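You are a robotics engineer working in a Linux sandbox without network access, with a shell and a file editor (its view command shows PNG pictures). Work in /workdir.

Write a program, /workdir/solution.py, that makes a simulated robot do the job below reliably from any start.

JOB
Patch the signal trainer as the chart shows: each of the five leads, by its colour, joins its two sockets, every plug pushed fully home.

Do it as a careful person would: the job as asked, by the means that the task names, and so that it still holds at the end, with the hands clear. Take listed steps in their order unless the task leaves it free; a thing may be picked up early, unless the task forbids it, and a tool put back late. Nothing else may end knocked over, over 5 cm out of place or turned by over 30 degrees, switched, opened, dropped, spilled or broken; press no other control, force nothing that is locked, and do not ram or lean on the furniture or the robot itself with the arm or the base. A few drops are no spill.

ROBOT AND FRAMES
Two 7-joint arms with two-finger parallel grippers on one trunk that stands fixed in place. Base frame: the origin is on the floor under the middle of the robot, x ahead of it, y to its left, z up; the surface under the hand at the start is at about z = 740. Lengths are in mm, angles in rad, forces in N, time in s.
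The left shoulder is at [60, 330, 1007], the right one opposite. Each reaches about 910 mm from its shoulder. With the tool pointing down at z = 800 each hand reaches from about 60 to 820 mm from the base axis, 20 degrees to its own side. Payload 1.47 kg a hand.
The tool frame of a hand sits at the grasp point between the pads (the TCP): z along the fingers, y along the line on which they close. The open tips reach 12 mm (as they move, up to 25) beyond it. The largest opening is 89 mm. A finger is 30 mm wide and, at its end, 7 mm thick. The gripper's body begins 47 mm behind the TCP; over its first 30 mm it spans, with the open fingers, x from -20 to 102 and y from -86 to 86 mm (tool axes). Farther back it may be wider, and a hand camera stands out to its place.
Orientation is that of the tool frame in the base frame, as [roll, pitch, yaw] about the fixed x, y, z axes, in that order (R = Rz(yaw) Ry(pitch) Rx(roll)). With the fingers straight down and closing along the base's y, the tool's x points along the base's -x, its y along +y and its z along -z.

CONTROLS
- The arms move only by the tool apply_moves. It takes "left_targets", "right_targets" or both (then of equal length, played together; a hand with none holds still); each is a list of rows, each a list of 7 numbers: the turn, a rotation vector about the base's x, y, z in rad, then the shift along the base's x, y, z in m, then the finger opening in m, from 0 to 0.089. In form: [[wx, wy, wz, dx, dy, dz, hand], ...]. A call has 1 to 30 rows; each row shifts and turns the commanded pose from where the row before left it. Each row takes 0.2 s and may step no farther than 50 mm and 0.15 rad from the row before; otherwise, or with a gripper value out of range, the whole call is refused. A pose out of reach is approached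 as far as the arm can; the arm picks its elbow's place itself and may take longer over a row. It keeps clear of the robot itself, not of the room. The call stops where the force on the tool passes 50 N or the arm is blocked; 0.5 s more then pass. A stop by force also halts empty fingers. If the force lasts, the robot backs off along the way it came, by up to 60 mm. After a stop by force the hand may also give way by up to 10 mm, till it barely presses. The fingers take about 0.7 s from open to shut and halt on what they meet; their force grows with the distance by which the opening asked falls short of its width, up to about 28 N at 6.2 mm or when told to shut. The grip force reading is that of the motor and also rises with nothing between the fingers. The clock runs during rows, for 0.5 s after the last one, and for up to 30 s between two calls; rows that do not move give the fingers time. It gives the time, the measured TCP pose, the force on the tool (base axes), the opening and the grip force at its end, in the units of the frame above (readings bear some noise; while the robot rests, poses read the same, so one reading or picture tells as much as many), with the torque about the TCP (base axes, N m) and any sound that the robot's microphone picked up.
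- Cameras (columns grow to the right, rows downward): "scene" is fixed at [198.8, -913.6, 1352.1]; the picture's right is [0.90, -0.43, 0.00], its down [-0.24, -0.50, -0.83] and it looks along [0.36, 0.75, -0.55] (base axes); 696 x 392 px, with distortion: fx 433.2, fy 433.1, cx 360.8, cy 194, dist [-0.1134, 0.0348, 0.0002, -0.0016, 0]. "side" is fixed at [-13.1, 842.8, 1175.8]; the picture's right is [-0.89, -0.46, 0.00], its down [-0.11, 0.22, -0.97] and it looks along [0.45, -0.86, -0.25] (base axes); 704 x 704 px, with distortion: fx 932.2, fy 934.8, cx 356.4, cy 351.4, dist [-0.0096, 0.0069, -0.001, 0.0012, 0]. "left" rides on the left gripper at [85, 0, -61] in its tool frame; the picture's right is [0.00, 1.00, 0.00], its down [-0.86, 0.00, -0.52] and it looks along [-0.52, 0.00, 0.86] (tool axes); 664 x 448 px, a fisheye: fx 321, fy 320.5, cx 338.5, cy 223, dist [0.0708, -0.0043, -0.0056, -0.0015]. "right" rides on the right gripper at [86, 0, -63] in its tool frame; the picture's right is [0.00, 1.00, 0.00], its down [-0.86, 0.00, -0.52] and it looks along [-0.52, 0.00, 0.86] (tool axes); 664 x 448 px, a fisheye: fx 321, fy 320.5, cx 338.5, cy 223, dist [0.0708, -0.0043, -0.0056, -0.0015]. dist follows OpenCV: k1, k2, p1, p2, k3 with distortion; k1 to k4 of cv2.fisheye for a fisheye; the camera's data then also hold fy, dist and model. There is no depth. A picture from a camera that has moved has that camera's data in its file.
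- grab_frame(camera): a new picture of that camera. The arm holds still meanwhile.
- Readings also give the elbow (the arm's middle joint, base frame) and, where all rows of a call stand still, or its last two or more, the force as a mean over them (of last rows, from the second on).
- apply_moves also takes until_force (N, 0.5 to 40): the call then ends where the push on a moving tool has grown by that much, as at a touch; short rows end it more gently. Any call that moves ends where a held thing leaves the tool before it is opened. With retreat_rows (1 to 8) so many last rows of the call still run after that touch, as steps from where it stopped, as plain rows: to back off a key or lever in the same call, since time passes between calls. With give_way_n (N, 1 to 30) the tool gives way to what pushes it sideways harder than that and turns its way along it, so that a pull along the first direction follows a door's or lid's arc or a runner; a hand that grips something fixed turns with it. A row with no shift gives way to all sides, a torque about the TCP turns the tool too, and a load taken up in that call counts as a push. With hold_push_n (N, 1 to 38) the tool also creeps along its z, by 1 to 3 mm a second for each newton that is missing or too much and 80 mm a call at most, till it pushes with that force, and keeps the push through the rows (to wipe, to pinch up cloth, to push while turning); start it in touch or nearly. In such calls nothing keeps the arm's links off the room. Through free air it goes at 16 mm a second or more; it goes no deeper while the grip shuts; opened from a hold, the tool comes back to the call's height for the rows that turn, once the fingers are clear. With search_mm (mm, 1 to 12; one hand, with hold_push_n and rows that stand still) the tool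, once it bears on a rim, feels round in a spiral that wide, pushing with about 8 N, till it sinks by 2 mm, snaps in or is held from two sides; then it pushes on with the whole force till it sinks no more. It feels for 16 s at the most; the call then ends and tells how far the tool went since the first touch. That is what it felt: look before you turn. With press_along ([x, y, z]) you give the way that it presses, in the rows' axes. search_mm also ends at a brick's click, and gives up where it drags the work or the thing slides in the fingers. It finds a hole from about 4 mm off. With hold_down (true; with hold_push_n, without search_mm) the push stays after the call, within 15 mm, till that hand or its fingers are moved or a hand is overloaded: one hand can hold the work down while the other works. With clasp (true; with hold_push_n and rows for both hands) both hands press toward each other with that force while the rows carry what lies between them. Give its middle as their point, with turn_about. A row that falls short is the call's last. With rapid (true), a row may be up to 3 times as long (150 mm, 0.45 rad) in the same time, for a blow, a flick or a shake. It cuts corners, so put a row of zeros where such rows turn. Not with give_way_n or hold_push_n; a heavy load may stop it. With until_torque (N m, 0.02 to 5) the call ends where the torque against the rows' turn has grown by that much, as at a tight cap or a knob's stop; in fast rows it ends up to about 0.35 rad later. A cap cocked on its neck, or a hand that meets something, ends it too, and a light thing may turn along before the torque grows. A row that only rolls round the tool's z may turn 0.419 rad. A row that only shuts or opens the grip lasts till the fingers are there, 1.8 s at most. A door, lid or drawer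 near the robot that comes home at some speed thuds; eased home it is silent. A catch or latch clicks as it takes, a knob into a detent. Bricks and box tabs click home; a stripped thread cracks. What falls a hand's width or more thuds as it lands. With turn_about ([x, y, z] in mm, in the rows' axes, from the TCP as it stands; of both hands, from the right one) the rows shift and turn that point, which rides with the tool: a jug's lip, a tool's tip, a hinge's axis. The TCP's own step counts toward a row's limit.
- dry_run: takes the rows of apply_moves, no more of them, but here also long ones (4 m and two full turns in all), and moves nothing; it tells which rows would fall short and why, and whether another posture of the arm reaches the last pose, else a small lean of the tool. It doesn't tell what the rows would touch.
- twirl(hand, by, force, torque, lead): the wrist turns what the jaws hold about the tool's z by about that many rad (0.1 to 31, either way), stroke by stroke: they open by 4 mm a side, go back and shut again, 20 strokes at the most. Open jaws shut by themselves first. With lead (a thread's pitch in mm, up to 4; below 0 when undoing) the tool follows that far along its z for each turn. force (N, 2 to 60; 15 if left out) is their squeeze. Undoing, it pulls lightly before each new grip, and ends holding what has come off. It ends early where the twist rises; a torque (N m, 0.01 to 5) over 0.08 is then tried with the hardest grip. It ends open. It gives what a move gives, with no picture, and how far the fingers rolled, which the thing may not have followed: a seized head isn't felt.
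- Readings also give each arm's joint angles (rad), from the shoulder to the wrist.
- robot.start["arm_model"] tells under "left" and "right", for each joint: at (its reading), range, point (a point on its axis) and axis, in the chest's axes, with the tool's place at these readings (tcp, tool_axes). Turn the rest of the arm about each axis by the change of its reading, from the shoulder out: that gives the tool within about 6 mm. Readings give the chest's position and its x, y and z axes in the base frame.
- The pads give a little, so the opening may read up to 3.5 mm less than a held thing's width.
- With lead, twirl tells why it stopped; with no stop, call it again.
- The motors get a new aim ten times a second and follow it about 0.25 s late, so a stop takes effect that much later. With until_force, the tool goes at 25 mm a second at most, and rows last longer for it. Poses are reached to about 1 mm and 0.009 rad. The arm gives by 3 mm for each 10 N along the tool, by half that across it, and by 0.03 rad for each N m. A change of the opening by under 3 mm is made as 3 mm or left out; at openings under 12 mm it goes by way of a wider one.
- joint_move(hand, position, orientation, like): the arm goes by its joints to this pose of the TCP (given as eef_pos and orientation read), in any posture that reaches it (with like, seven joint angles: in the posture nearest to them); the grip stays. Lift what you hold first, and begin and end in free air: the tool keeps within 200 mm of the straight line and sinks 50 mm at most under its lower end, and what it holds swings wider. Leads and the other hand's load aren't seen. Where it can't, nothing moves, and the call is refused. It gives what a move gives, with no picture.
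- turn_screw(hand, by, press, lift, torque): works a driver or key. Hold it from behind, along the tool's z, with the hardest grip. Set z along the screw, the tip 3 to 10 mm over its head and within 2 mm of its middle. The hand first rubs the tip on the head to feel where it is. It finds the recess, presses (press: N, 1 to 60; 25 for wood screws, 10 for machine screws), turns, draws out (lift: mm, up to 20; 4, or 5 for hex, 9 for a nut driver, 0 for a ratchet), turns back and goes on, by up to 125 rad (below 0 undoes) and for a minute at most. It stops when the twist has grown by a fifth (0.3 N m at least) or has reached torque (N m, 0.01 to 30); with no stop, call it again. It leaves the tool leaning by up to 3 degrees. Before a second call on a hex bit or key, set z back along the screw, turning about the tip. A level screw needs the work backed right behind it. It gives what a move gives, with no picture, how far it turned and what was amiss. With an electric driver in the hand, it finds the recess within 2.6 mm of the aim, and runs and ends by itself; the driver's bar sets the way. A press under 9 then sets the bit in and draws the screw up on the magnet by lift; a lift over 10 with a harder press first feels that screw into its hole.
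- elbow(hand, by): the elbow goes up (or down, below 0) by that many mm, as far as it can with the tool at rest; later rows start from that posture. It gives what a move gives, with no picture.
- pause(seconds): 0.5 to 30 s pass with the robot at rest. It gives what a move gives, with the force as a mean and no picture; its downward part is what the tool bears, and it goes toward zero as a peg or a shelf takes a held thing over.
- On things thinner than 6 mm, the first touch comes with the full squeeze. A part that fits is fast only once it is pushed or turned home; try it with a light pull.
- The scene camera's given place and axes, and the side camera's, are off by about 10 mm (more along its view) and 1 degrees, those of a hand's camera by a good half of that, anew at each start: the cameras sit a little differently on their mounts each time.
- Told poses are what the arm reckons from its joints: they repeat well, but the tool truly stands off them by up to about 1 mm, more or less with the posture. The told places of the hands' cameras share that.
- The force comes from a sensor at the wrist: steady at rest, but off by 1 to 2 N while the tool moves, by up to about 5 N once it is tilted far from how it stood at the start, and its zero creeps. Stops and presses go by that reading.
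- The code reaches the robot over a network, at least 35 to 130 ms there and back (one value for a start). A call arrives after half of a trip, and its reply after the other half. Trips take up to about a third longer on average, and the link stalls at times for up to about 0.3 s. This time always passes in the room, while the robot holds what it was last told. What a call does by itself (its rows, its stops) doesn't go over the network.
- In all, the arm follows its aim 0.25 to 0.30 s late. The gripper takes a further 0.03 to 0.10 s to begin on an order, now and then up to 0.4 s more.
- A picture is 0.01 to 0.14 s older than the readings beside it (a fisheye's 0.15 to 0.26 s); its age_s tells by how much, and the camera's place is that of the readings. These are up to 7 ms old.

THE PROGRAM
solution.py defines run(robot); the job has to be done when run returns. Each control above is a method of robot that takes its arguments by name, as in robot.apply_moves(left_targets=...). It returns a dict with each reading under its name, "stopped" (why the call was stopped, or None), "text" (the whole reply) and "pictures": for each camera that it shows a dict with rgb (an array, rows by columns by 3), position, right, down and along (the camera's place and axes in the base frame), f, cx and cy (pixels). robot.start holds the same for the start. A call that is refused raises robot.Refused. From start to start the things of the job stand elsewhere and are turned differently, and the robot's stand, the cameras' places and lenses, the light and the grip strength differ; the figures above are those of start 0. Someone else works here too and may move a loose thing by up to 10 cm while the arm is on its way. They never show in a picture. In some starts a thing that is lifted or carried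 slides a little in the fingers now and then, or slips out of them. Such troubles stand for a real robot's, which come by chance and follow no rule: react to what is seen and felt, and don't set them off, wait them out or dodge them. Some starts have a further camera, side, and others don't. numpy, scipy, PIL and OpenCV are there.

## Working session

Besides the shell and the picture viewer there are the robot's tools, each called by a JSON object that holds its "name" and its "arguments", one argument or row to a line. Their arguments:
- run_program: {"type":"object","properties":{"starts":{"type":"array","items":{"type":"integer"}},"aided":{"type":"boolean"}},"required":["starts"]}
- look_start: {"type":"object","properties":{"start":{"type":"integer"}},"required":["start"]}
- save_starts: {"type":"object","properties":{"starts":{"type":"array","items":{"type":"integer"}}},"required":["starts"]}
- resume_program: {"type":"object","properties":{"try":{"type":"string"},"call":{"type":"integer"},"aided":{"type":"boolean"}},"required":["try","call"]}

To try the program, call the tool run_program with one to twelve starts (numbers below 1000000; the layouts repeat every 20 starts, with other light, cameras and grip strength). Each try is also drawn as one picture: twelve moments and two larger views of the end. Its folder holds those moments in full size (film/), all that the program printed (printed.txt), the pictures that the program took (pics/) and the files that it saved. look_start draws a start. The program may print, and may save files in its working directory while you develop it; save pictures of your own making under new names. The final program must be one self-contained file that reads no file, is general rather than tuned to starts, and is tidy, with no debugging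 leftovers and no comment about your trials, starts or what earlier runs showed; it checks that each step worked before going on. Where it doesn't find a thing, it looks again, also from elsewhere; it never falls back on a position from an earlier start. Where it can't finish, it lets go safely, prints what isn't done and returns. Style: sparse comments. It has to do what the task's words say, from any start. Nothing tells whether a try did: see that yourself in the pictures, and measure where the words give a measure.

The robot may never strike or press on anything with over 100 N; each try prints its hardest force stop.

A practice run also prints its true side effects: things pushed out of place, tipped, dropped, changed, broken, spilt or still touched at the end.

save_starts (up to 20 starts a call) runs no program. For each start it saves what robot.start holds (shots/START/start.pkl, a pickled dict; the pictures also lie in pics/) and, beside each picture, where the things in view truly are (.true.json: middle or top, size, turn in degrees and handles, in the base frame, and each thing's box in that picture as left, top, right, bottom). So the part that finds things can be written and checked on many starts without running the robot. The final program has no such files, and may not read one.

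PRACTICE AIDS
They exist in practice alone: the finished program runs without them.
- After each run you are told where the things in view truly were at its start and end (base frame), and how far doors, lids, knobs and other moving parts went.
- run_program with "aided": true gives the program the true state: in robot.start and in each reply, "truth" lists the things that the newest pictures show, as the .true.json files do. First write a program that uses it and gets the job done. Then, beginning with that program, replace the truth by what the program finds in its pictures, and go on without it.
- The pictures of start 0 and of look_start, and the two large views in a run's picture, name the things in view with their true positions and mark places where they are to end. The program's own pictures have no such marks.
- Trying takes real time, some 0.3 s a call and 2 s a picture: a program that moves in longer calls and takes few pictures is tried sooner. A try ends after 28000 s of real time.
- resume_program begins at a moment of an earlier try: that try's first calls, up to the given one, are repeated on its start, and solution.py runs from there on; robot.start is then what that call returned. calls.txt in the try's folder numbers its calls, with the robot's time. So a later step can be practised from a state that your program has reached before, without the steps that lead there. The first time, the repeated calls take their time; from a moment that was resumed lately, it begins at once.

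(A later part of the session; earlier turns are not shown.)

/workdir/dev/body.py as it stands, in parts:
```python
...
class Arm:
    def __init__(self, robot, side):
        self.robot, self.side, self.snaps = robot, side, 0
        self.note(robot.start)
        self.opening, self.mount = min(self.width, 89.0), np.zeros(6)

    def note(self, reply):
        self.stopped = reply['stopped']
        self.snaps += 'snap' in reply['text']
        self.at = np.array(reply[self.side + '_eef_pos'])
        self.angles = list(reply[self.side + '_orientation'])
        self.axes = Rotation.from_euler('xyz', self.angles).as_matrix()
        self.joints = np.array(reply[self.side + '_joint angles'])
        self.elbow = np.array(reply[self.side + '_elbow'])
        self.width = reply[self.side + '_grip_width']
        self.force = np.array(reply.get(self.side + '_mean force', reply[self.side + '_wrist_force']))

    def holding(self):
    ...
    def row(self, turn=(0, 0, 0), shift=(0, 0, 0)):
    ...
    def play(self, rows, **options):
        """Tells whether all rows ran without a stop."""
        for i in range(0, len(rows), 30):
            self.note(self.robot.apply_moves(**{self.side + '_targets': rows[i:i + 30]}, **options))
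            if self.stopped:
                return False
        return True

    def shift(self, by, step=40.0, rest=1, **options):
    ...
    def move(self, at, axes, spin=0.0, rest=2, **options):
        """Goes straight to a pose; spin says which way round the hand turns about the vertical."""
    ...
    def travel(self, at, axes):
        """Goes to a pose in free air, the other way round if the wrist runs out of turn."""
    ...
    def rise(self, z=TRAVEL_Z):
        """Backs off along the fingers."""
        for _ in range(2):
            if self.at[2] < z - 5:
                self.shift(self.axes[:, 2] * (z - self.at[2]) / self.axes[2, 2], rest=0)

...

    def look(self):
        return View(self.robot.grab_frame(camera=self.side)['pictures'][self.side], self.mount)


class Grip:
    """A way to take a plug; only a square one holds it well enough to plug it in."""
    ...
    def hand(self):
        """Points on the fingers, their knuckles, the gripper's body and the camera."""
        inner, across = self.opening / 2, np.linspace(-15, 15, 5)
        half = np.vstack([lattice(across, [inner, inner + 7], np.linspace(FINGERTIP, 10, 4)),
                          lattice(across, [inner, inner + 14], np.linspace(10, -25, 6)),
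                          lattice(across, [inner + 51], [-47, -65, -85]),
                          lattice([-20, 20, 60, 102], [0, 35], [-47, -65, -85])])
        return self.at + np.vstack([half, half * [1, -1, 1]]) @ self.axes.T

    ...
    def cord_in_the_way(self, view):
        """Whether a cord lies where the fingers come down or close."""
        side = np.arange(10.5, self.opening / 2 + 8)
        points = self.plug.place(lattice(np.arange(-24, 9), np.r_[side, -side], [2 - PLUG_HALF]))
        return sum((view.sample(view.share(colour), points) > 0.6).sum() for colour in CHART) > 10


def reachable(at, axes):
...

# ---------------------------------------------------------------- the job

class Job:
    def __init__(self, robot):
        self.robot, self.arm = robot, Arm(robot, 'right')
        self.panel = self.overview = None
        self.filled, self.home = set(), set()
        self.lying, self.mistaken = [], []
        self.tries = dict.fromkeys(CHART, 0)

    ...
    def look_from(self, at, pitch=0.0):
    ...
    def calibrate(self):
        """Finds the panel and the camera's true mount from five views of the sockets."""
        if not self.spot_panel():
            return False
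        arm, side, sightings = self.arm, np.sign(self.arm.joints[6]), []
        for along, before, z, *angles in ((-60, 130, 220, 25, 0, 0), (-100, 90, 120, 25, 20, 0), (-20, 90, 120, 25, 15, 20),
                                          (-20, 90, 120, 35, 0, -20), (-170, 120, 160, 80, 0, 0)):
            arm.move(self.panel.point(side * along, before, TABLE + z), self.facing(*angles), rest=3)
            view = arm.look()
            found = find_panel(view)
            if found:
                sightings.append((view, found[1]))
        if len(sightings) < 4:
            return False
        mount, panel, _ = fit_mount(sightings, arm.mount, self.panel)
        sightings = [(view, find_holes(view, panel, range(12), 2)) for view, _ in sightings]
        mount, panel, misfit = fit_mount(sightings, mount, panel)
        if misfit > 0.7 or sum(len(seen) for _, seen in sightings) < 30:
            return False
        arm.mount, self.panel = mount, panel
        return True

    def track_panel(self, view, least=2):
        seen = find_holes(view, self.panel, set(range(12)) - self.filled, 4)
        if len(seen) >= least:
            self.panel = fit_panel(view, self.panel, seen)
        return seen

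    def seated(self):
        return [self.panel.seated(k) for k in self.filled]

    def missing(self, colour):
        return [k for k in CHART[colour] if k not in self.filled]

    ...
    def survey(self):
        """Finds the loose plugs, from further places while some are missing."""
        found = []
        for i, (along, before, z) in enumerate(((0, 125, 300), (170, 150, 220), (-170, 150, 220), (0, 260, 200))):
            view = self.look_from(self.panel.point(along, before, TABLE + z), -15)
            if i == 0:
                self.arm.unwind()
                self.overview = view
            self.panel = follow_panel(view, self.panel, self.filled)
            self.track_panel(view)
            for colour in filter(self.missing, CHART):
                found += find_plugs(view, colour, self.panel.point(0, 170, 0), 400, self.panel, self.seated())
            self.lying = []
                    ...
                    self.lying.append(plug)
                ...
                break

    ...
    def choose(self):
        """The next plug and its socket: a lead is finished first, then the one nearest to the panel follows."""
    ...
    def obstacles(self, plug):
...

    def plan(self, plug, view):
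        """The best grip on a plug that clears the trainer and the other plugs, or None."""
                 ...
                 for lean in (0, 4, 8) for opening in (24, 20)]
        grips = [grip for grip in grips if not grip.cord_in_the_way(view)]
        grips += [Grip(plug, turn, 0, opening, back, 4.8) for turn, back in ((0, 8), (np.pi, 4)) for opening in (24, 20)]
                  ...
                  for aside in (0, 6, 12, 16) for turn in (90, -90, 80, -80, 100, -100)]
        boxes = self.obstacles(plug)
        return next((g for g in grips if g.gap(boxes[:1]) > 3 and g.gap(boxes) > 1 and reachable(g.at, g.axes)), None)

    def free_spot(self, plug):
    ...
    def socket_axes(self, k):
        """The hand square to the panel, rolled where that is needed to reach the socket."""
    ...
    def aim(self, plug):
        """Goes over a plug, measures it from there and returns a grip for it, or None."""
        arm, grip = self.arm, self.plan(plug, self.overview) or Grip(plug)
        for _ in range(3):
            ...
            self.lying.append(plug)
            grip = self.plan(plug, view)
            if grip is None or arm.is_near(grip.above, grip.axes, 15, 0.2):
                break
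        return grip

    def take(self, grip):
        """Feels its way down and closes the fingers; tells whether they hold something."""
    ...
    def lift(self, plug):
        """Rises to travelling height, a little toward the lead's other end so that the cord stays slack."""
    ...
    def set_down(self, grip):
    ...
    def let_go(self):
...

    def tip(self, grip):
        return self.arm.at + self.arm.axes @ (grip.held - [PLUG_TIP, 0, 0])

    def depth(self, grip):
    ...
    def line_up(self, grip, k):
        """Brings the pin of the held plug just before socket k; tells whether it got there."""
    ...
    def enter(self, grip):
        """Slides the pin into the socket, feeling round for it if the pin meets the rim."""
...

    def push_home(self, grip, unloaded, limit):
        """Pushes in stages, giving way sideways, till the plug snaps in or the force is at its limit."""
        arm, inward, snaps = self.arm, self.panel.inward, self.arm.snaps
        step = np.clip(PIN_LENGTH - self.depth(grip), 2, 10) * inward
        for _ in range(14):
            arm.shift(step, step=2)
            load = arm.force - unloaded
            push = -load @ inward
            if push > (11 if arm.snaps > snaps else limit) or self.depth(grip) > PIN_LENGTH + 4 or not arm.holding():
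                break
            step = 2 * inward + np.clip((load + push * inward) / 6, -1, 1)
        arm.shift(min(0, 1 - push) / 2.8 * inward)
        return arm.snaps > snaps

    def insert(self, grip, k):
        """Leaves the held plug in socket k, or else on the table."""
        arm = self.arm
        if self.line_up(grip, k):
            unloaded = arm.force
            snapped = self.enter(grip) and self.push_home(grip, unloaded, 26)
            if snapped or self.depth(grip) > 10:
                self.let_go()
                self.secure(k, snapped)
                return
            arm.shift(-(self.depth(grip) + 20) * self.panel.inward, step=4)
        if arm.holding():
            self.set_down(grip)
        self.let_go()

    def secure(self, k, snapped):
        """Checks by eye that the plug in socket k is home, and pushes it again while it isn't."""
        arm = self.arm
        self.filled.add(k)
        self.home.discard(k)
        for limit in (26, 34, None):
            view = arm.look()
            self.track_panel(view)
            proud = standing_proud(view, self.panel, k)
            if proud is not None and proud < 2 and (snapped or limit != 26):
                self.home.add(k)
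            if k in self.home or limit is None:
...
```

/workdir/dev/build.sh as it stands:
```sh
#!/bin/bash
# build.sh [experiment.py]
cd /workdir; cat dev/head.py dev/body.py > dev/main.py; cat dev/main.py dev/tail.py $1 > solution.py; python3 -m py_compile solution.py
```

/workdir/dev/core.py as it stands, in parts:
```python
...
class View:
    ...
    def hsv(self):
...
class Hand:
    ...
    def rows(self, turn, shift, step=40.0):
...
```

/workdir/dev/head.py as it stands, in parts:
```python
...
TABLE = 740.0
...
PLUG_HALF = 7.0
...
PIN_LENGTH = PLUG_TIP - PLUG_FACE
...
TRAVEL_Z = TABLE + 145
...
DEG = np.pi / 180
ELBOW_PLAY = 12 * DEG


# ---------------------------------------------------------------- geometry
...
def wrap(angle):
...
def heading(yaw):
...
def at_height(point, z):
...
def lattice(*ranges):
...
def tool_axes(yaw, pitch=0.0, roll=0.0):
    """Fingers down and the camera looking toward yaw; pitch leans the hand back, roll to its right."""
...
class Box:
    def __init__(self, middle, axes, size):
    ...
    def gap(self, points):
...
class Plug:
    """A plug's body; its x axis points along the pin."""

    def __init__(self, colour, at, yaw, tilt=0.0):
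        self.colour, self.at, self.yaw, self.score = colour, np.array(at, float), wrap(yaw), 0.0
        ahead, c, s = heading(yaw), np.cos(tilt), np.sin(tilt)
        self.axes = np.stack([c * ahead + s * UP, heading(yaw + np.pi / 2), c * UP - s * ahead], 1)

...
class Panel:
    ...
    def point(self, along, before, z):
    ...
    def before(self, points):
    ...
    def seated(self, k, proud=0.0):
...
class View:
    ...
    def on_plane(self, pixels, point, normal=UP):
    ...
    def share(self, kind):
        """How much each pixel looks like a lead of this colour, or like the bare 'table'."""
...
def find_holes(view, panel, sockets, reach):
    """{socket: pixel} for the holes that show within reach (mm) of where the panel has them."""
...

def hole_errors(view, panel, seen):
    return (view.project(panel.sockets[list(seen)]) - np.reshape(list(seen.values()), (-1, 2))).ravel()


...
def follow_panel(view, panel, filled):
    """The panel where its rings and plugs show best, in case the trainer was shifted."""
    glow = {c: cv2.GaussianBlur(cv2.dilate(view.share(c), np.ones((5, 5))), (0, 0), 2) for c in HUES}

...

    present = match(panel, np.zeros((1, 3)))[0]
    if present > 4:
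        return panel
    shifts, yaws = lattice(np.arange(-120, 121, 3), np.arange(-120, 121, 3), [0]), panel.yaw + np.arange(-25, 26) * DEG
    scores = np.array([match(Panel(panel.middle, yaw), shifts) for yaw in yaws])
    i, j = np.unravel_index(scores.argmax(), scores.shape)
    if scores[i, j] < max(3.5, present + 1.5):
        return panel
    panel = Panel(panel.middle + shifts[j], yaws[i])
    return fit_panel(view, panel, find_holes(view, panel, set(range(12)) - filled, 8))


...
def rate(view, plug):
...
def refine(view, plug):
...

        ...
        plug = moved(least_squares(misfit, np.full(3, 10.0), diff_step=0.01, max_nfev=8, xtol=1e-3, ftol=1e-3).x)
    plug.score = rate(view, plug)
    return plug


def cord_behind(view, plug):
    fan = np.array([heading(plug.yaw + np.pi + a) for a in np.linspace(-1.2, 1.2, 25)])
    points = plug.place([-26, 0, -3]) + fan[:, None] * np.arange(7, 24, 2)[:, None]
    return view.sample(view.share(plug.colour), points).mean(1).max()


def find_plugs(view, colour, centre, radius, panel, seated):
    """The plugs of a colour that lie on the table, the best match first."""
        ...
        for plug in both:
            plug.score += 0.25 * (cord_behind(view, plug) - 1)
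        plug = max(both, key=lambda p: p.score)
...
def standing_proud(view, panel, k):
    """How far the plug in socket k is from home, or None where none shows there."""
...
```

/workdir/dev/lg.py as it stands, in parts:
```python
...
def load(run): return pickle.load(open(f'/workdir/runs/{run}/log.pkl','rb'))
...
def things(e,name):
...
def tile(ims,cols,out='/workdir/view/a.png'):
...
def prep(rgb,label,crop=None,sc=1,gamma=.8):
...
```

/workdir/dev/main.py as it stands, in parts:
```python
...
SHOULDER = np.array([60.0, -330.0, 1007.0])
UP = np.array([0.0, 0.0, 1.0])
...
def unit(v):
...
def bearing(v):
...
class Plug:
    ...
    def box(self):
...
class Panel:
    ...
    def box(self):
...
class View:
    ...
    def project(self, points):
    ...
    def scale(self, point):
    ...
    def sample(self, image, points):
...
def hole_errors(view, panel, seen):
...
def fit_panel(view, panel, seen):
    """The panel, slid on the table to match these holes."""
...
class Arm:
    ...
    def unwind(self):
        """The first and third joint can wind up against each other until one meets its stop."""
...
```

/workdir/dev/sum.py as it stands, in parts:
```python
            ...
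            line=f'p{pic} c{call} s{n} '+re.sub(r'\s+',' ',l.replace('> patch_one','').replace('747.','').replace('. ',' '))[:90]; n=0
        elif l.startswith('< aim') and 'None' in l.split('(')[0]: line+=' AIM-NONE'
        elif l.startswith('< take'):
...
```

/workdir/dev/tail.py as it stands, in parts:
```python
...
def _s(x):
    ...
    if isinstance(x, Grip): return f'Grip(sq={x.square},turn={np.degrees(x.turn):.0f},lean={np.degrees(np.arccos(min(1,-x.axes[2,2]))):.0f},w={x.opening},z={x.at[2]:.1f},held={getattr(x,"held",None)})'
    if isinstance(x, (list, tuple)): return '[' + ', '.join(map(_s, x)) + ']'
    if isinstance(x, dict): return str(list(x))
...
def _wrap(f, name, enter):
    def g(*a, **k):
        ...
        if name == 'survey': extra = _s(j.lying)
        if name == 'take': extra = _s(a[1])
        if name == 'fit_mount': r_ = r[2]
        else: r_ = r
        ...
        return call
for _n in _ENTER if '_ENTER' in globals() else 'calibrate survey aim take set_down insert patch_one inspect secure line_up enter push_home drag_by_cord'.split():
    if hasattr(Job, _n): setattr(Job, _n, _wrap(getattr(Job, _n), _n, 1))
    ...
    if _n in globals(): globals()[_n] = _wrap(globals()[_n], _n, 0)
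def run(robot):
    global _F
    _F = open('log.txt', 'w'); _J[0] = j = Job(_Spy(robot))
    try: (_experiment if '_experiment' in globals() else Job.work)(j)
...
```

View /workdir/view/a.png

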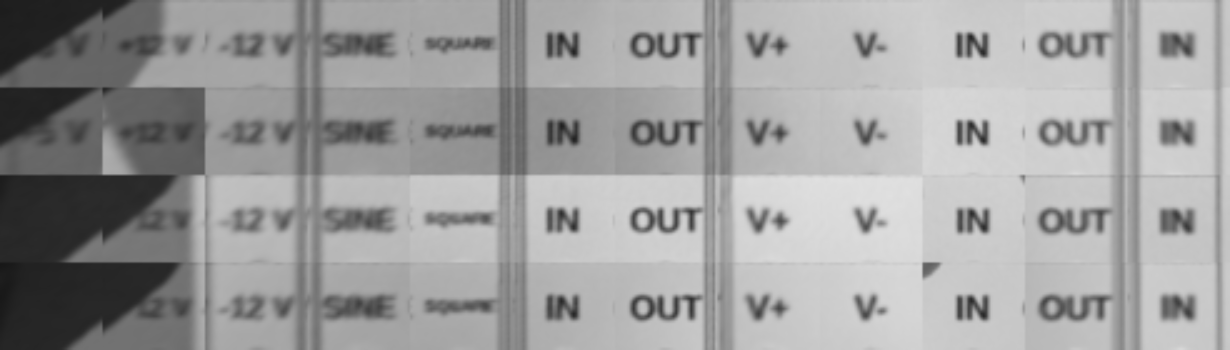

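```bash
cd /workdir/dev; cat > lab.py <<'E'
from lg import *
import glob,os,time
TH=float(sys.argv[1]); BL=float(sys.argv[2]); TOP=int(sys.argv[3])
def label_view(view, panel, k, spare=0):
    across, up = np.arange(-19 - spare, 20 + spare), np.arange(11 - spare, TOP + spare)
    points = panel.sockets[k] + across[:, None] * panel.left + up[:, None, None] * UP
    return cv2.GaussianBlur(view.sample(view.hsv[..., 2], points), (0, 0), BL)
def learn_labels(views, panel):
    labels = {}
    for k in range(12):
        for view in sorted(views, key=lambda v: v.scale(panel.sockets[k]) * unit(panel.sockets[k] - v.at) @ panel.inward):
            label = label_view(view, panel, k)
            if label[:30].min() > 0.25 * label.max() and np.quantile(label[:30], 0.2) > 0.7 * np.quantile(label[:30], 0.9):
                labels[k] = label
    return labels
def find_labels(view, panel, labels, dbg=None):
    seen = {}
    for k, label in labels.items():
        score = cv2.matchTemplate(label_view(view, panel, k, 14), label, cv2.TM_CCOEFF_NORMED)
        _, best, _, place = cv2.minMaxLoc(cv2.resize(score, None, fx=5, fy=5, interpolation=cv2.INTER_CUBIC))
        across, up = (np.array(place) - 2) / 5 - 14
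        if best > TH and max(abs(across), abs(up)) < 13:
            seen[k] = view.project(panel.sockets[k] + across * panel.left + up * UP)
    return seen
if __name__=='__main__':
  ims=[]; st={}
  for d in sorted(glob.glob('../runs/013*')):
    run=os.path.basename(d); L=load(run); e0=[e for e in L if e['tag']=='survey'][0]; p0=Panel(*e0['panel'])
    views=[]
    for e in L:
        if e['tag']=='calibrate': e=dict(e); e['mount']=e0['mount']; views.append(view(e))
    labels=learn_labels(views,p0); ims.append(np.hstack([labels.get(k,np.zeros((TOP-11,39)))[::-1,::-1] for k in range(12)]))
    for i,e in list(enumerate(L))[6:66:2]:
        if e['tag'] in('aim',): continue
        v=view(e); p=Panel(*e['panel']); s=find_labels(v,p,labels); q=fit_panel(v,p,s); s=find_labels(v,q,labels); q=fit_panel(v,q,s)
        T=things(e,'signal trainer'); err=np.abs(hole_errors(v,q,s)).reshape(-1,2).max(1) if s else np.zeros(0)
        st.setdefault(e['tag'],[]).append((len(s),(err>2).sum(),np.linalg.norm((q.box().middle-T[0])[:2]) if T else np.nan))
  for t,a in st.items(): a=np.array(a); print(t,len(a),'n',np.quantile(a[:,0],[0,.1,.5,1]),'outl',a[:,1].sum(),'err',np.nanquantile(a[:,2],[.5,.9,1]))
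  cv2.imwrite('../view/a.png',cv2.resize((np.vstack(ims)*200).clip(0,255).astype(np.uint8),None,fx=2,fy=2))
E
python3 lab.py 0.75 1.2 56; python3 lab.py 0.8 1.2 41 
```

```text
survey 60 n [0. 5. 7. 9.] outl 28.0 err [0.8 1.8 2.3]
line_up 76 n [1. 1. 2. 5.] outl 24.0 err [ 1.6  4.7 10.4]
secure 46 n [ 4.  7.  8. 12.] outl 19.0 err [1.3 3.1 3.7]
inspect 8 n [4.  4.7 6.  9. ] outl 5.0 err [0.4 0.9 1. ]
work 1 n [8. 8. 8. 8.] outl 1.0 err [1.4 1.4 1.4]
survey 60 n [0. 5. 6. 9.] outl 1.0 err [0.8 1.6 2.3]
line_up 76 n [1. 1. 2. 4.] outl 4.0 err [1.2 2.6 5.1]
secure 46 n [ 4.   6.   7.5 12. ] outl 9.0 err [1.4 2.9 4. ]
inspect 8 n [2.  3.4 6.  8. ] outl 0.0 err [0.4 0.9 0.9]
work 1 n [7. 7. 7. 7.] outl 0.0 err [1.2 1.2 1.2]
```

View /workdir/view/a.png

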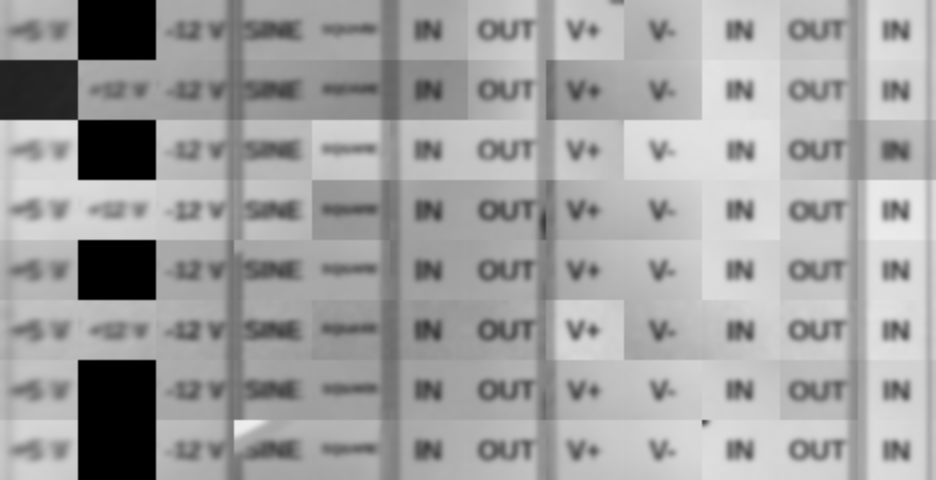

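```bash
cd /workdir/dev; ls; cat > ih3.py <<'E'
from lg import *
import glob,os
def cases(pat='013'):
    for d in sorted(glob.glob(f'../runs/{pat}*')):
        run=os.path.basename(d); L=load(run)
        for i,e in enumerate(L):
            if e['tag']=='line_up' and L[i-1]['tag']!='line_up' and e['width']>11:
                col,held=e['grip'][:2]; ps=things(e,col+' patch plug')
                p=min(ps,key=lambda p:np.linalg.norm(p-e['at'])) if ps else e['at']*np.nan
                yield run,i,e,held,col,(p-e['at'])@e['axes']-held+[3,0,0]
if __name__=='__main__':
    E=[]
    for run,i,e,held,col,err in cases(sys.argv[1]):
        E.append(err)
        if np.abs(err).max()>1.5: print(run,i,col,e['width'],held,err)
    print(len(E),np.nanmedian(E,0),np.nanmedian(np.abs(E),0))
E
python3 ih3.py 013
```

```text
__pycache__
ba0.py
body.py
build.sh
cams0.pkl
core.py
det.py
e1.py
exp1.py
geo.py
head.py
ih0.py
ih1.py
ih2.py
jumps.py
lab.py
lg.py
lv.sh
m.py
main.py
main_v1.py
meas.py
meas2.py
mont.py
panel0.py
panels.pkl
show.py
sum.py
t1.py
t2.py
t3.py
tail.py
truth.py
v1.py
xb.py
013_start100 56 white 14.3 [-8.4 -0.  21.1] [ 1.9 -0.3 -0.4]
013_start100 59 white 14.3 [-8.4  0.  20. ] [ 1.9 -0.3 -0.5]
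013_start100 80 white 14.8 [-7.6  0.  19.6] [ 2.   0.1 -0.1]
013_start100 89 white 14.3 [-7.4 -0.  19.1] [ 1.5 -0.2  0.2]
013_start100 92 white 14.3 [-7.   0.  19.4] [ 0.8  0.1 -1.7]
013_start100 95 white 14.3 [-8.   0.  19.2] [ 1.4 -0.5 -1.6]
013_start100 98 white 14.3 [-7.8  0.  18.8] [ 1.8 -0.5 -2.4]
013_start100 107 white 14.8 [-7.6 -0.  19.4] [ 1.5 -0.4 -0.2]
013_start101 24 blue 14.4 [-7.8 -0.  19.2] [ 0.  -0.1  1.5]
013_start101 49 white 14.4 [-8.1 -0.  19.8] [ 2.1 -0.3 -0.3]
013_start102 57 white 14.5 [-7.8  0.  20.1] [ 2.1 -0.  -0.3]
013_start103 56 white 14.3 [-8.3  0.  19.9] [2.2 0.2 0.1]
013_start107 51 white 14.4 [-8.  -0.  19.7] [ 1.6 -0.2  0.1]
013_start116 71 white 14.3 [-8.2 -0.  19.9] [ 1.9 -0.   0. ]
96 [ 0.5 -0.2 -0.2] [0.6 0.3 0.3]
```

```bash
cd /workdir/dev; python3 - <<'E'
s=open('head.py').read()
s=s.replace('''def hole_errors(view, panel, seen):''','''def label_view(view, panel, k, spare=0):
    """The print over socket k as if seen from straight ahead, a pixel to the millimetre."""
    across, up = np.arange(-19 - spare, 20 + spare), np.arange(11 - spare, 41 + spare)
    points = panel.sockets[k] + across[:, None] * panel.left + up[:, None, None] * UP
    return cv2.GaussianBlur(view.sample(view.hsv[..., 2], points), (0, 0), 1.2)


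def learn_labels(views, panel):
    """{socket: its label} from the sharpest view in which nothing hides it."""
    labels = {}
    for k, socket in enumerate(panel.sockets):
        for view in sorted(views, key=lambda v: v.scale(socket) * unit(socket - v.at) @ panel.inward):
            label = label_view(view, panel, k)
            darkest, dark, light = np.quantile(label, [0, 0.25, 0.9])
            if light > 0.4 and dark > 0.7 * light and 0.25 * light < darkest < 0.85 * light:
                labels[k] = label
    return labels


def find_labels(view, panel, labels):
    """{socket: pixel} as told by the labels, which no plug hides."""
    seen, spare = {}, 14
    for k, label in labels.items():
        score = cv2.matchTemplate(label_view(view, panel, k, spare), label, cv2.TM_CCOEFF_NORMED)
        _, best, _, place = cv2.minMaxLoc(cv2.resize(score, None, fx=5, fy=5, interpolation=cv2.INTER_CUBIC))
        across, up = (np.array(place) - 2) / 5 - spare
        if best > 0.8 and max(abs(across), abs(up)) < spare - 1:
            seen[k] = view.project(panel.sockets[k] + across * panel.left + up * UP)
    return seen


def hole_errors(view, panel, seen):''')
s=s.replace('''    if scores[i, j] < max(3.5, present + 1.5):
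        return panel
    panel = Panel(panel.middle + shifts[j], yaws[i])
    return fit_panel(view, panel, find_holes(view, panel, set(range(12)) - filled, 8))
''','''    return Panel(panel.middle + shifts[j], yaws[i]) if scores[i, j] > max(3.5, present + 1.5) else panel
''')
s=s.replace('''    glow = {c:''','''    glow = {c:''').replace('''    present = match(panel, np.zeros((1, 3)))[0]
    if present > 4:
        return panel
''','''    present = match(panel, np.zeros((1, 3)))[0]
''')
s=s.replace("self.colour, self.at, self.yaw, self.score = colour, np.array(at, float), wrap(yaw), 0.0\n        ahead, c, s = heading(yaw), np.cos(tilt), np.sin(tilt)\n        self.axes = np.stack([c * ahead + s * UP, heading(yaw + np.pi / 2), c * UP - s * ahead], 1)",
"self.colour, self.at, self.yaw = colour, np.array(at, float), wrap(yaw)\n        self.axes = np.stack([heading(yaw), heading(yaw + np.pi / 2), UP], 1)\n        self.score, self.view = 0.0, None")
s=s.replace("def __init__(self, colour, at, yaw, tilt=0.0):","def __init__(self, colour, at, yaw):")
s=s.replace('''    plug.score = rate(view, plug)
    return plug
''','''    plug.score, plug.view = rate(view, plug), view
    return plug
''')
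s=s.replace('''def cord_behind(view, plug):
    fan = np.array([heading(plug.yaw + np.pi + a) for a in np.linspace(-1.2, 1.2, 25)])
    points = plug.place([-26, 0, -3]) + fan[:, None] * np.arange(7, 24, 2)[:, None]
    return view.sample(view.share(plug.colour), points).mean(1).max()
''','''def cord_from(view, colour, at, yaw, spread):
    """How clearly a cord runs on from a point, about in this direction, and its own direction."""
    yaws = yaw + np.linspace(-spread, spread, 25)
    points = at + np.array([heading(a) for a in yaws])[:, None] * np.arange(7, 24, 2)[:, None]
    match = view.sample(view.share(colour), points).mean(1)
    return match.max(), yaws[match.argmax()]


def trace_cord(view, plug, length):
    """Pieces of a plug's cord, 10 mm apart and each pointing back toward the plug."""
    at, yaw = view.on_plane(view.project(plug.place([-26, 0, 0])), (TABLE + 3) * UP), plug.yaw + np.pi
    pieces = []
    while 10 * len(pieces) < length:
        match, yaw = cord_from(view, plug.colour, at, yaw, 0.8)
        if match < 0.3:
            break
        at = at + 10 * heading(yaw)
        pieces.append(Plug(plug.colour, at_height(at, TABLE + PLUG_HALF), yaw + np.pi))
    return pieces
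''')
s=s.replace("plug.score += 0.25 * (cord_behind(view, plug) - 1)","plug.score += 0.25 * (cord_from(view, colour, plug.place([-26, 0, -3]), plug.yaw + np.pi, 1.2)[0] - 1)")
open('head.py','w').write(s)

s=open('body.py').read()
s=s.replace("(z - self.at[2]) / self.axes[2, 2], rest=0)","(z - self.at[2]) / self.axes[2, 2], rest=0)")
s=s.replace('''    def look(self):
        return''','''    def look(self):
        if not self.settled:
            self.play([self.row()] * 2)
        return''')
s=s.replace('''        """Tells whether all rows ran without a stop."""
        for i in range(0, len(rows), 30):
            self.note(self.robot.apply_moves(**{self.side + '_targets': rows[i:i + 30]}, **options))
            if self.stopped:
                return False
        return True''','''        """Tells whether all rows ran without a stop."""
        for i in range(0, len(rows), 30):
            self.note(self.robot.apply_moves(**{self.side + '_targets': rows[i:i + 30]}, **options))
            if self.stopped:
                return False
        self.settled = rows[-2:] == [self.row()] * 2
        return True''')
s=s.replace("        self.stopped = reply['stopped']\n","        self.stopped, self.settled = reply['stopped'], False\n")
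s=s.replace('''                          lattice(across, [inner + 51], [-47, -65, -85]),
                          lattice([-20, 20, 60, 102], [0, 35], [-47, -65, -85])])''','''                          lattice(across, np.linspace(40, inner + 51, 6), [-47, -65, -85]),
                          lattice(np.linspace(-20, 102, 13), np.linspace(0, 40, 5), [-47, -65, -85])])''')
s=s.replace('''        points = self.plug.place(lattice(np.arange(-24, 9), np.r_[side, -side], [2 - PLUG_HALF]))
''','''        points = at_height(self.at, TABLE + 2) + lattice(np.arange(-16, 17), np.r_[side, -side], [0]) @ self.plug.axes.T
''')
s=s.replace("self.panel = self.overview = None","self.panel = self.labels = self.overview = None")
s=s.replace('''        arm.mount, self.panel = mount, panel
        return True

    def track_panel(self, view, least=2):
        seen = find_holes(view, self.panel, set(range(12)) - self.filled, 4)
        if len(seen) >= least:
            self.panel = fit_panel(view, self.panel, seen)
        return seen
''','''        arm.mount, self.panel = mount, panel
        self.labels = learn_labels([view for view, _ in sightings], panel)
        return True

    def track_panel(self, view):
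        """Corrects the panel's pose by its labels and empty sockets; returns those that were seen."""
        seen = find_labels(view, self.panel, self.labels)
        if len(seen) >= 3:
            self.panel = fit_panel(view, self.panel, seen)
            seen = find_labels(view, self.panel, self.labels)
        seen.update(find_holes(view, self.panel, set(range(12)) - self.filled, 2.5 if len(seen) >= 3 else 4))
        self.panel = fit_panel(view, self.panel, seen)
        return seen
''')
s=s.replace('''            self.panel = follow_panel(view, self.panel, self.filled)
            self.track_panel(view)
''','''            if len(find_labels(view, self.panel, self.labels)) < 3:
                self.panel = follow_panel(view, self.panel, self.filled)
            self.track_panel(view)
''')
s=s.replace("def plan(self, plug, view):","def plan(self, plug):").replace("if not grip.cord_in_the_way(view)]","if not grip.cord_in_the_way(plug.view)]")
s=s.replace('''        boxes = self.obstacles(plug)
        return next((g for g in grips if g.gap(boxes[:1]) > 3 and g.gap(boxes) > 1 and reachable(g.at, g.axes)), None)
''','''        return first_clear(grips, self.obstacles(plug))
''')
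s=s.replace('''# ---------------------------------------------------------------- the job
''','''def first_clear(grips, boxes):
    """The first grip within reach that keeps off the boxes, of which the first is the trainer."""
    return next((g for g in grips if g.gap(boxes[:1]) > 3 and g.gap(boxes) > 1 and reachable(g.at, g.axes)), None)


# ---------------------------------------------------------------- the job
''')
s=s.replace('''        """Goes over a plug, measures it from there and returns a grip for it, or None."""
        arm, grip = self.arm, self.plan(plug, self.overview) or Grip(plug)''','''        """Goes over a plug and measures it from there; returns it and a grip for it, each or None."""
        arm, grip = self.arm, self.plan(plug) or Grip(plug)''')
s=s.replace('''            view = arm.look()
            found = find_plugs(view, plug.colour, plug.at, 40, self.panel, self.seated())
            if not found:
                self.mistaken.append(plug)
                return None
''','''            found = find_plugs(arm.look(), plug.colour, plug.at, 40, self.panel, self.seated())
            if not found:
                self.mistaken.append(plug)
                return None, None
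''')
s=s.replace('''            grip = self.plan(plug, view)
''','''            grip = self.plan(plug)
''').replace('''                break
        return grip
''','''                break
        return plug, grip
''')
s=s.replace('''    def tip(self, grip):''','''    def drag(self, pieces, by, end):
        """Pinches the first free piece of a cord and pulls it along, within the open part of the table."""
        arm, panel = self.arm, self.panel
        grips = [Grip(piece, back=0, lift=0.3) for piece in pieces]
        grip = first_clear(grips, [panel.box()] + [p.box() for p in self.lying + self.seated()])
        if grip is None:
            return False
        self.take(grip)
        if arm.opening == 0 and arm.width > 1.5:
            goal = arm.at + by
            goal = panel.point(np.clip((goal - panel.middle) @ panel.left, -190, 220),
                               np.clip(panel.before(goal), 100, 250), arm.at[2] + 25)
            arm.shift(25 * UP, rest=0)
            arm.shift(goal - arm.at, until_force=3)
        self.let_go()
        return True

    def tip(self, grip):''')
open('body.py','w').write(s)
E
grep -n "def secure" -A48 body.py | head -5
```

```text
442:    def secure(self, k, snapped):
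443-        """Checks by eye that the plug in socket k is home, and pushes it again while it isn't."""
444-        arm = self.arm
445-        self.filled.add(k)
446-        self.home.discard(k)
```

```bash
cd /workdir/dev; python3 - <<'E'
s=open('body.py').read()
a=s.index("    def drag(self"); b=s.index("    def tip(self, grip):")
s=s[:a]+'''    def drag(self, pieces, pull, view):
        """Pinches the first free piece of a cord and draws it along itself, into the open part of the table."""
        arm, panel = self.arm, self.panel
        grips = sorted((Grip(piece, back=0, lift=0.3) for piece in pieces), key=lambda g: g.cord_in_the_way(view))
        grip = first_clear(grips, [panel.box()] + [p.box() for p in self.lying + self.seated()])
        if grip is None:
            return False
        self.take(grip)
        if arm.opening == 0 and arm.width > 1.5:
            goal = grip.plug.place([pull, 0, 0])
            along, before = np.clip([(goal - panel.middle) @ panel.left, panel.before(goal)], [-190, 140], [220, 250])
            arm.shift(25 * UP, rest=0)
            arm.shift(panel.point(along, before, arm.at[2]) - arm.at, until_force=4)
        self.let_go()
        return True

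    def haul_in(self, seated):
        """Pulls at the cord of a lead whose loose plug is nowhere to be seen."""
        self.tries[seated.colour] += 1
        return self.drag(trace_cord(self.overview, seated, 340)[:11:-1], 90, self.overview)

'''+s[b:]
a=s.index("    def push_home(self")
s=s[:a]+'''    def push_home(self, grip, unloaded, limit):
        """Pushes in stages, giving way sideways, till the plug has snapped in or the force is at its limit."""
        arm, inward = self.arm, self.panel.inward
        step = np.clip(PIN_LENGTH - self.depth(grip), 2, 10) * inward
        for _ in range(14):
            arm.shift(step, step=2)
            load = arm.force - unloaded
            push = -load @ inward
            if push > (11 if arm.snapped else limit) or self.depth(grip) > PIN_LENGTH + 4 or not arm.holding():
                break
            step = 2 * inward + np.clip((load + push * inward) / 10, -0.5, 0.5)
        arm.shift(min(0, 1 - push) / 2.8 * inward)

    def insert(self, grip, k):
        """Leaves the held plug in socket k, or else on the table."""
        arm = self.arm
        if self.line_up(grip, k):
            unloaded, arm.snapped = arm.force, False
            if self.enter(grip):
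                self.push_home(grip, unloaded, 26)
            if arm.snapped or self.depth(grip) > 10:
                self.let_go()
                return self.secure(k, arm.snapped)
            arm.shift(-(self.depth(grip) + 20) * self.panel.inward, step=4)
        if arm.holding():
            self.set_down(grip)
        self.let_go()

    def secure(self, k, snapped):
        """Checks by eye that the plug in socket k is home, and pushes it again while it isn't."""
        arm, allowed = self.arm, PROUD if snapped else PROUD / 2
        self.filled.add(k)
        self.home.discard(k)
        for limit in 26, 36, None:
            view = arm.look()
            self.track_panel(view)
            proud = standing_proud(view, self.panel, k)
            if proud is not None and proud < allowed:
                self.home.add(k)
            if k in self.home or limit is None:
                return
            lean = np.arcsin(self.socket_axes(k)[2, 1])
            grip = Grip(self.panel.seated(k, max(proud or 0, 0)), lean=lean, lift=1.5 - 19 * lean)
            unloaded, arm.snapped, allowed = arm.force, False, PROUD
            if self.take(grip):
                self.push_home(grip, unloaded, limit)
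            elif arm.opening == 0:
                self.filled.discard(k)
            self.let_go()
            if k not in self.filled:
                return

    def patch_one(self, plug, k):
        self.tries[plug.colour] += 1
        plug, grip = self.aim(plug)
        taken = grip and self.take(grip)
        if taken and self.lift(plug):
            if grip.square:
                return self.insert(grip, k)
            self.set_down(grip)
        self.let_go()
        if plug and not taken:
            self.drag(trace_cord(plug.view, plug, 190)[2:], -60, plug.view)

    def inspect(self):
        """Looks at all ten sockets from close by and sees to any plug that isn't home."""
        for group in (1, 2), (4, 5, 6), (7, 8, 9), (10, 11):
            middle = self.panel.sockets[list(group)].mean(0)
            view = self.look_from(at_height(middle - 40 * self.panel.inward, TRAVEL_Z))
            self.track_panel(view)
            for k, proud in [(k, standing_proud(view, self.panel, k)) for k in group]:
                if k in self.filled if proud is None else proud >= PROUD or k not in self.home:
                    self.arm.travel(Grip(self.panel.seated(k)).above, self.socket_axes(k))
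                    self.secure(k, k in self.home)

    def work(self):
        Arm(self.robot, 'left').move(np.array([380.0, 330.0, 1130.0]), tool_axes(45 * DEG), rest=0)
        if not any(self.calibrate() for _ in range(3)):
            print('The panel of the trainer was not found.')
            return
        self.arm.opening = 24.0
        for _ in range(3):
            while len(self.filled) < 10 and sum(self.tries.values()) < MOST_TRIES:
                self.survey()
                if self.lying:
                    self.patch_one(*self.choose())
                elif not any(self.haul_in(plug) for plug in self.seated() if self.missing(plug.colour)):
                    break
            self.inspect()
            if len(self.filled) == 10 or sum(self.tries.values()) >= MOST_TRIES:
                break
        self.look_from(self.panel.point(0, 200, TABLE + 280))

'''+s[s.index("\ndef run(robot):"):]
s=s.replace("self.robot, self.side, self.snaps = robot, side, 0","self.robot, self.side, self.snapped = robot, side, False").replace("self.snaps += 'snap' in reply['text']","self.snapped |= 'snap' in reply['text']")
open('body.py','w').write(s)
s=open('head.py').read()
s=s.replace("ELBOW_PLAY = 12 * DEG","ELBOW_PLAY = 12 * DEG\nPROUD = 3.0\nMOST_TRIES = 30")
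open('head.py','w').write(s)
s=open('tail.py').read()
s=s.replace("drag_by_cord'","drag haul_in'").replace("if name == 'take': extra = _s(a[1])","if name == 'take': extra = _s(a[1])\n        if name == 'push_home': extra = str(j.arm.snapped)")
s=s.replace("    if isinstance(x, (list, tuple)): return","    if isinstance(x, list) and len(x) > 10: return f'[{len(x)}]'\n    if isinstance(x, (list, tuple)): return")
s=s.replace("    global _F\n","    global _F, MOST_TRIES\n    MOST_TRIES = 17\n")
open('tail.py','w').write(s)
s=open('sum.py').read()
s=s.replace("elif l.startswith('< aim') and 'None' in l.split('(')[0]: line+=' AIM-NONE'","elif l.startswith('< aim') and 'Grip' not in l: line+=' AIM-NONE'")
open('sum.py','w').write(s)
E
./build.sh; cat > tr.py <<'E'
from lg import *
ims=[]
for run,i,col in [('013_start103',12,'red'),('013_start113',12,'red'),('013_start116',12,'blue'),('013_start100',54,'white'),('013_start103',54,'white'),('013_start116',39,'green')]:
    L=load(run); e=L[i]; v=view(e); pn=Panel(*e['panel']); seated=[pn.seated(k) for k in e['filled']]
    if e['tag']=='aim':
        p=find_plugs(v,col,e['at'],60,pn,seated)[0]; pcs=trace_cord(v,p,190)[2:]; pull=-60
        class J: panel=pn; obstacles=lambda s,p:[pn.box()]+[q.box() for q in seated]
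        g=Job.plan(J(),p); print('plan',g and (g.turn,g.opening))
    else:
        p=[q for q in seated if q.colour==col][0]; pcs=trace_cord(v,p,340)[:11:-1]; pull=90
    gs=sorted((Grip(x,back=0,lift=.3) for x in pcs),key=lambda g:g.cord_in_the_way(v)); g=first_clear(gs,[pn.box()]+[q.box() for q in seated])
    im=v.rgb.copy()
    for x in pcs: cv2.circle(im,tuple(v.project(at_height(x.at,743)).astype(int)),2,(0,255,255),-1)
    if g: cv2.circle(im,tuple(v.project(at_height(g.at,743)).astype(int)),8,(255,0,255),2)
    ims.append(prep(im,run[-3:],None,.75))
tile(ims,3)
E
python3 tr.py
```

```text
plan (-1.5707963267948966, 54)
plan None
plan None
```

View /workdir/view/a.png

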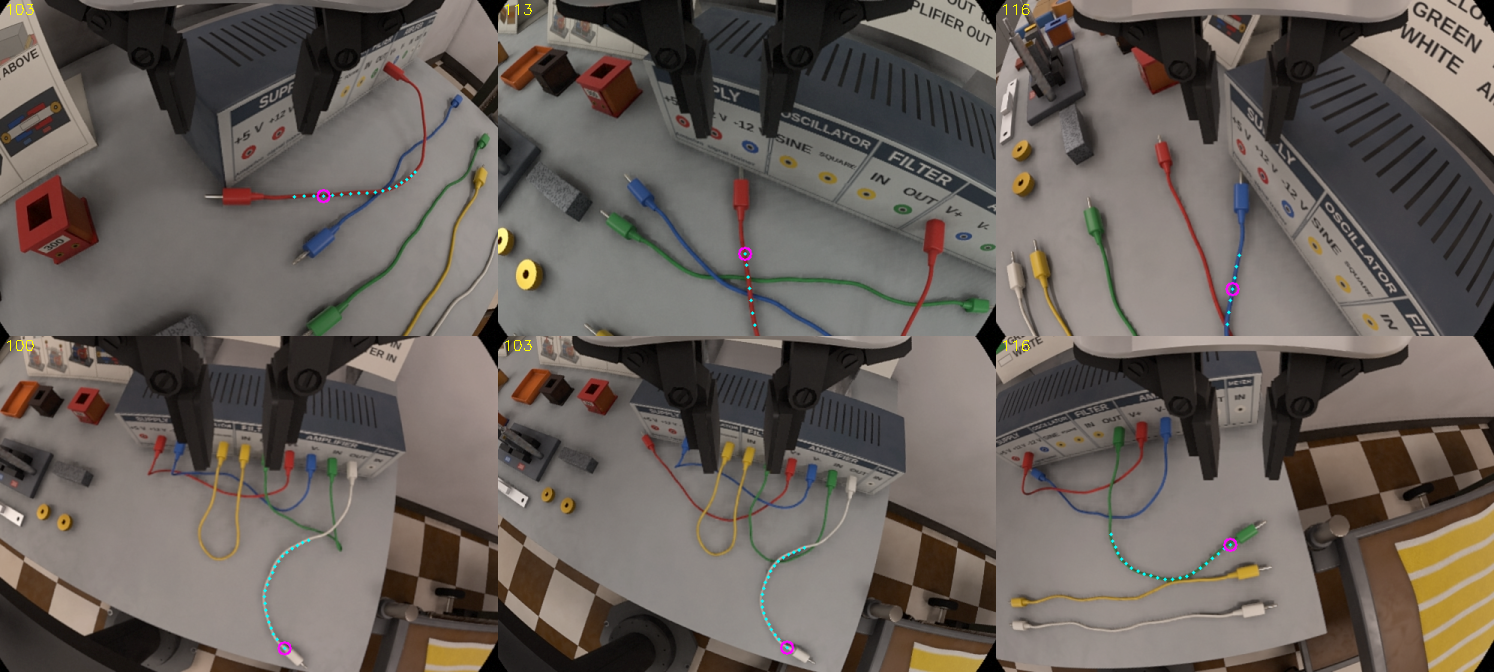

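```bash
cd /workdir/dev; python3 - <<'E'
from lg import *
import glob,os,re
L=load('013_start103'); pn=Panel(*L[12]['panel']); g=Grip(Plug('red',[640,-30,747],57*DEG),-90*DEG,0,54,6,4.5); g.at=np.array([635.2,-31.3,769.6]); print('gap',g.gap([pn.box()]))
rows=[]
for d in sorted(glob.glob('../runs/013*')):
    L=load(os.path.basename(d)); prev=None
    for l in open(d+'/log.txt'):
        m=re.search(r'#\d+ t\d+ r n\d+ \[(.*?)\].* J \[(.*?)\]',l)
        if m: at=np.array(m[1].split(),float); J=np.array(m[2].split(),float)
        if '< line_up = True' in l:
            yaw=L[8]['panel'][1]; a=(bearing(at-SHOULDER)-yaw)/DEG
            rows.append((round(a),round(np.hypot(*(at-SHOULDER)[:2])),J[2],round(np.degrees(wrap(J[2]-np.pi))-a)))
print([r for r in sorted(rows) if r[0]*r[2]>0 or abs(r[0])<3])
print([r for r in sorted(rows) if r[0]<-12])
E
cat > e2.py <<'E'
def _experiment(j):
    arm = j.arm; out = open('play.txt', 'w')
    for x in (510, 600, 670):
        for y, yaw in ((-540, 8), (-480, 8)):
            at0 = np.array([x - 180., y + 30, 885]); arm.travel(at0, tool_axes(-90 * DEG)); arm.unwind()
            at = np.array([x, y, 885.]); ok = arm.move(at, tool_axes(yaw * DEG), (90 + yaw) * DEG)
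            print(x, y, round((bearing(at - SHOULDER) / DEG - yaw)), ok, arm.at, round(bearing(-arm.axes[:, 0]) / DEG, 1), arm.joints, arm.elbow, file=out, flush=True)
            arm.move(at0, tool_axes(-90 * DEG), -np.pi / 2)
E
./build.sh dev/e2.py
```

```text
gap -3.1318271893308633
[(-11, 491, -2.6, 42), (-9, 553, -2.9, 22), (-9, 588, -2.8, 28), (-8, 483, -2.8, 27), (-7, 475, -2.5, 44), (-6, 466, -2.5, 42), (-6, 520, -2.9, 20), (-5, 549, -3.0, 13), (-5, 583, -3.0, 13), (-3, 482, -2.5, 40), (-2, 517, -2.8, 22), (-2, 580, -2.9, 16), (-1, 465, 2.4, -41), (-1, 548, 3.0, -7), (1, 481, -2.9, 13), (1, 481, -2.6, 30), (2, 472, -2.5, 35), (2, 517, -3.0, 6), (2, 548, -2.5, 34), (2, 574, -2.6, 29), (2, 581, 3.0, -10), (5, 481, 2.6, -36), (6, 520, 2.5, -42), (6, 552, 3.0, -14), (6, 578, 2.6, -37), (7, 469, 2.5, -44), (8, 587, 3.0, -17), (9, 488, 2.6, -40)]
[(-29, 532, 2.4, -14), (-25, 514, 2.8, 6), (-22, 501, 2.2, -32), (-19, 513, 2.9, 6), (-19, 586, 3.1, 16), (-18, 488, 2.7, -7), (-16, 497, 2.8, -4), (-16, 568, 2.5, -21), (-15, 603, 3.1, 13), (-14, 479, 2.9, 0), (-14, 532, 2.8, -6)]
```

{"name": "run_program", "arguments": {
  "starts": [107]
}}

```text
start 107: the program ran to its end; ended at 72 s after 23 calls; force stops 0; side effects: none; picture: runs/014_start107/film.png
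truly, at the start (base frame, mm): red patch lead middle [501.0, -308.0, 743.0]; red patch plug middle [481.0, -121.0, 747.0], turned 3.0 degrees; red patch plug middle [520.0, -495.0, 747.0], turned -175.0 degrees; blue patch lead middle [449.0, -279.0, 743.0]; blue patch plug middle [446.0, -91.0, 747.0], turned -170.0 degrees; blue patch plug middle [452.0, -467.0, 747.0], turned -7.0 degrees; yellow patch lead middle [373.0, -330.0, 743.0]; yellow patch plug middle [373.0, -142.0, 747.0], turned -19.0 degrees; yellow patch plug middle [373.0, -518.0, 747.0], turned -165.0 degrees; green patch lead middle [407.0, -328.0, 743.0]; green patch plug middle [405.0, -140.0, 747.0], turned 180.0 degrees; green patch plug middle [409.0, -516.0, 747.0], turned 6.0 degrees; white patch lead middle [311.0, -268.0, 743.0]; white patch plug middle [310.0, -80.0, 747.0], turned 5.0 degrees; white patch plug middle [310.0, -456.0, 747.0], turned 174.0 degrees; brass thumb nut middle [369.0, -32.0, 747.0], turned -90.0 degrees
truly, at the end (base frame, mm): red patch lead middle [501.0, -308.0, 743.0]; red patch plug middle [481.0, -121.0, 747.0], turned 3.0 degrees; red patch plug middle [520.0, -495.0, 747.0], turned -175.0 degrees; blue patch lead middle [449.0, -279.0, 743.0]; blue patch plug middle [446.0, -91.0, 747.0], turned -170.0 degrees; blue patch plug middle [452.0, -467.0, 747.0], turned -7.0 degrees; yellow patch lead middle [373.0, -330.0, 743.0]; yellow patch plug middle [373.0, -142.0, 747.0], turned -19.0 degrees; yellow patch plug middle [373.0, -518.0, 747.0], turned -165.0 degrees; green patch lead middle [407.0, -328.0, 743.0]; green patch plug middle [405.0, -140.0, 747.0], turned 180.0 degrees; green patch plug middle [409.0, -516.0, 747.0], turned 6.0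 degrees; white patch lead middle [311.0, -268.0, 743.0]; white patch plug middle [310.0, -80.0, 747.0], turned 5.0 degrees; white patch plug middle [310.0, -456.0, 747.0], turned 174.0 degrees; signal trainer middle [624.0, -339.0, 795.0], turned -85.0 degrees
0 [0, 0, 0, 0, 0]
```

```bash
cd /workdir; cat runs/014_start107/play.txt; grep -iE "reach|limit|short|REFUSED|like" runs/014_start107/log.txt | cut -c1-330 | head -5
```

```text
510 -540 -33 True [ 510.2 -539.   884.3] 8.4 [ 1.5 -0.9 -1.6  2.  -1.   1.3 -3.1] [  89.1 -570.9 1180.1]
510 -480 -26 True [ 509.7 -479.6  885. ] 8.3 [ 1.5 -0.8 -1.6  2.1 -0.9  1.2 -3. ] [  96.9 -551.  1202.9]
600 -540 -29 True [ 600.  -539.7  885.3] 8.1 [-1.3  1.   1.4  1.6 -1.   1.4 -3.1] [ 175.2 -566.  1148. ]
600 -480 -24 True [ 600.7 -480.3  885.4] 7.8 [-1.2  0.8  1.2  1.7 -0.8  1.2 -3.1] [ 182.  -517.9 1202.9]
670 -540 -27 True [ 669.2 -540.6  884.8] 7.7 [-1.   1.5  1.8  1.2 -1.5  1.8 -3.1] [ 253.8 -551.8 1048.1]
670 -480 -22 True [ 670.1 -480.7  885.7] 7.7 [-1.   1.   1.2  1.4 -0.9  1.4 -3.1] [ 246.1 -512.  1151.8]
```

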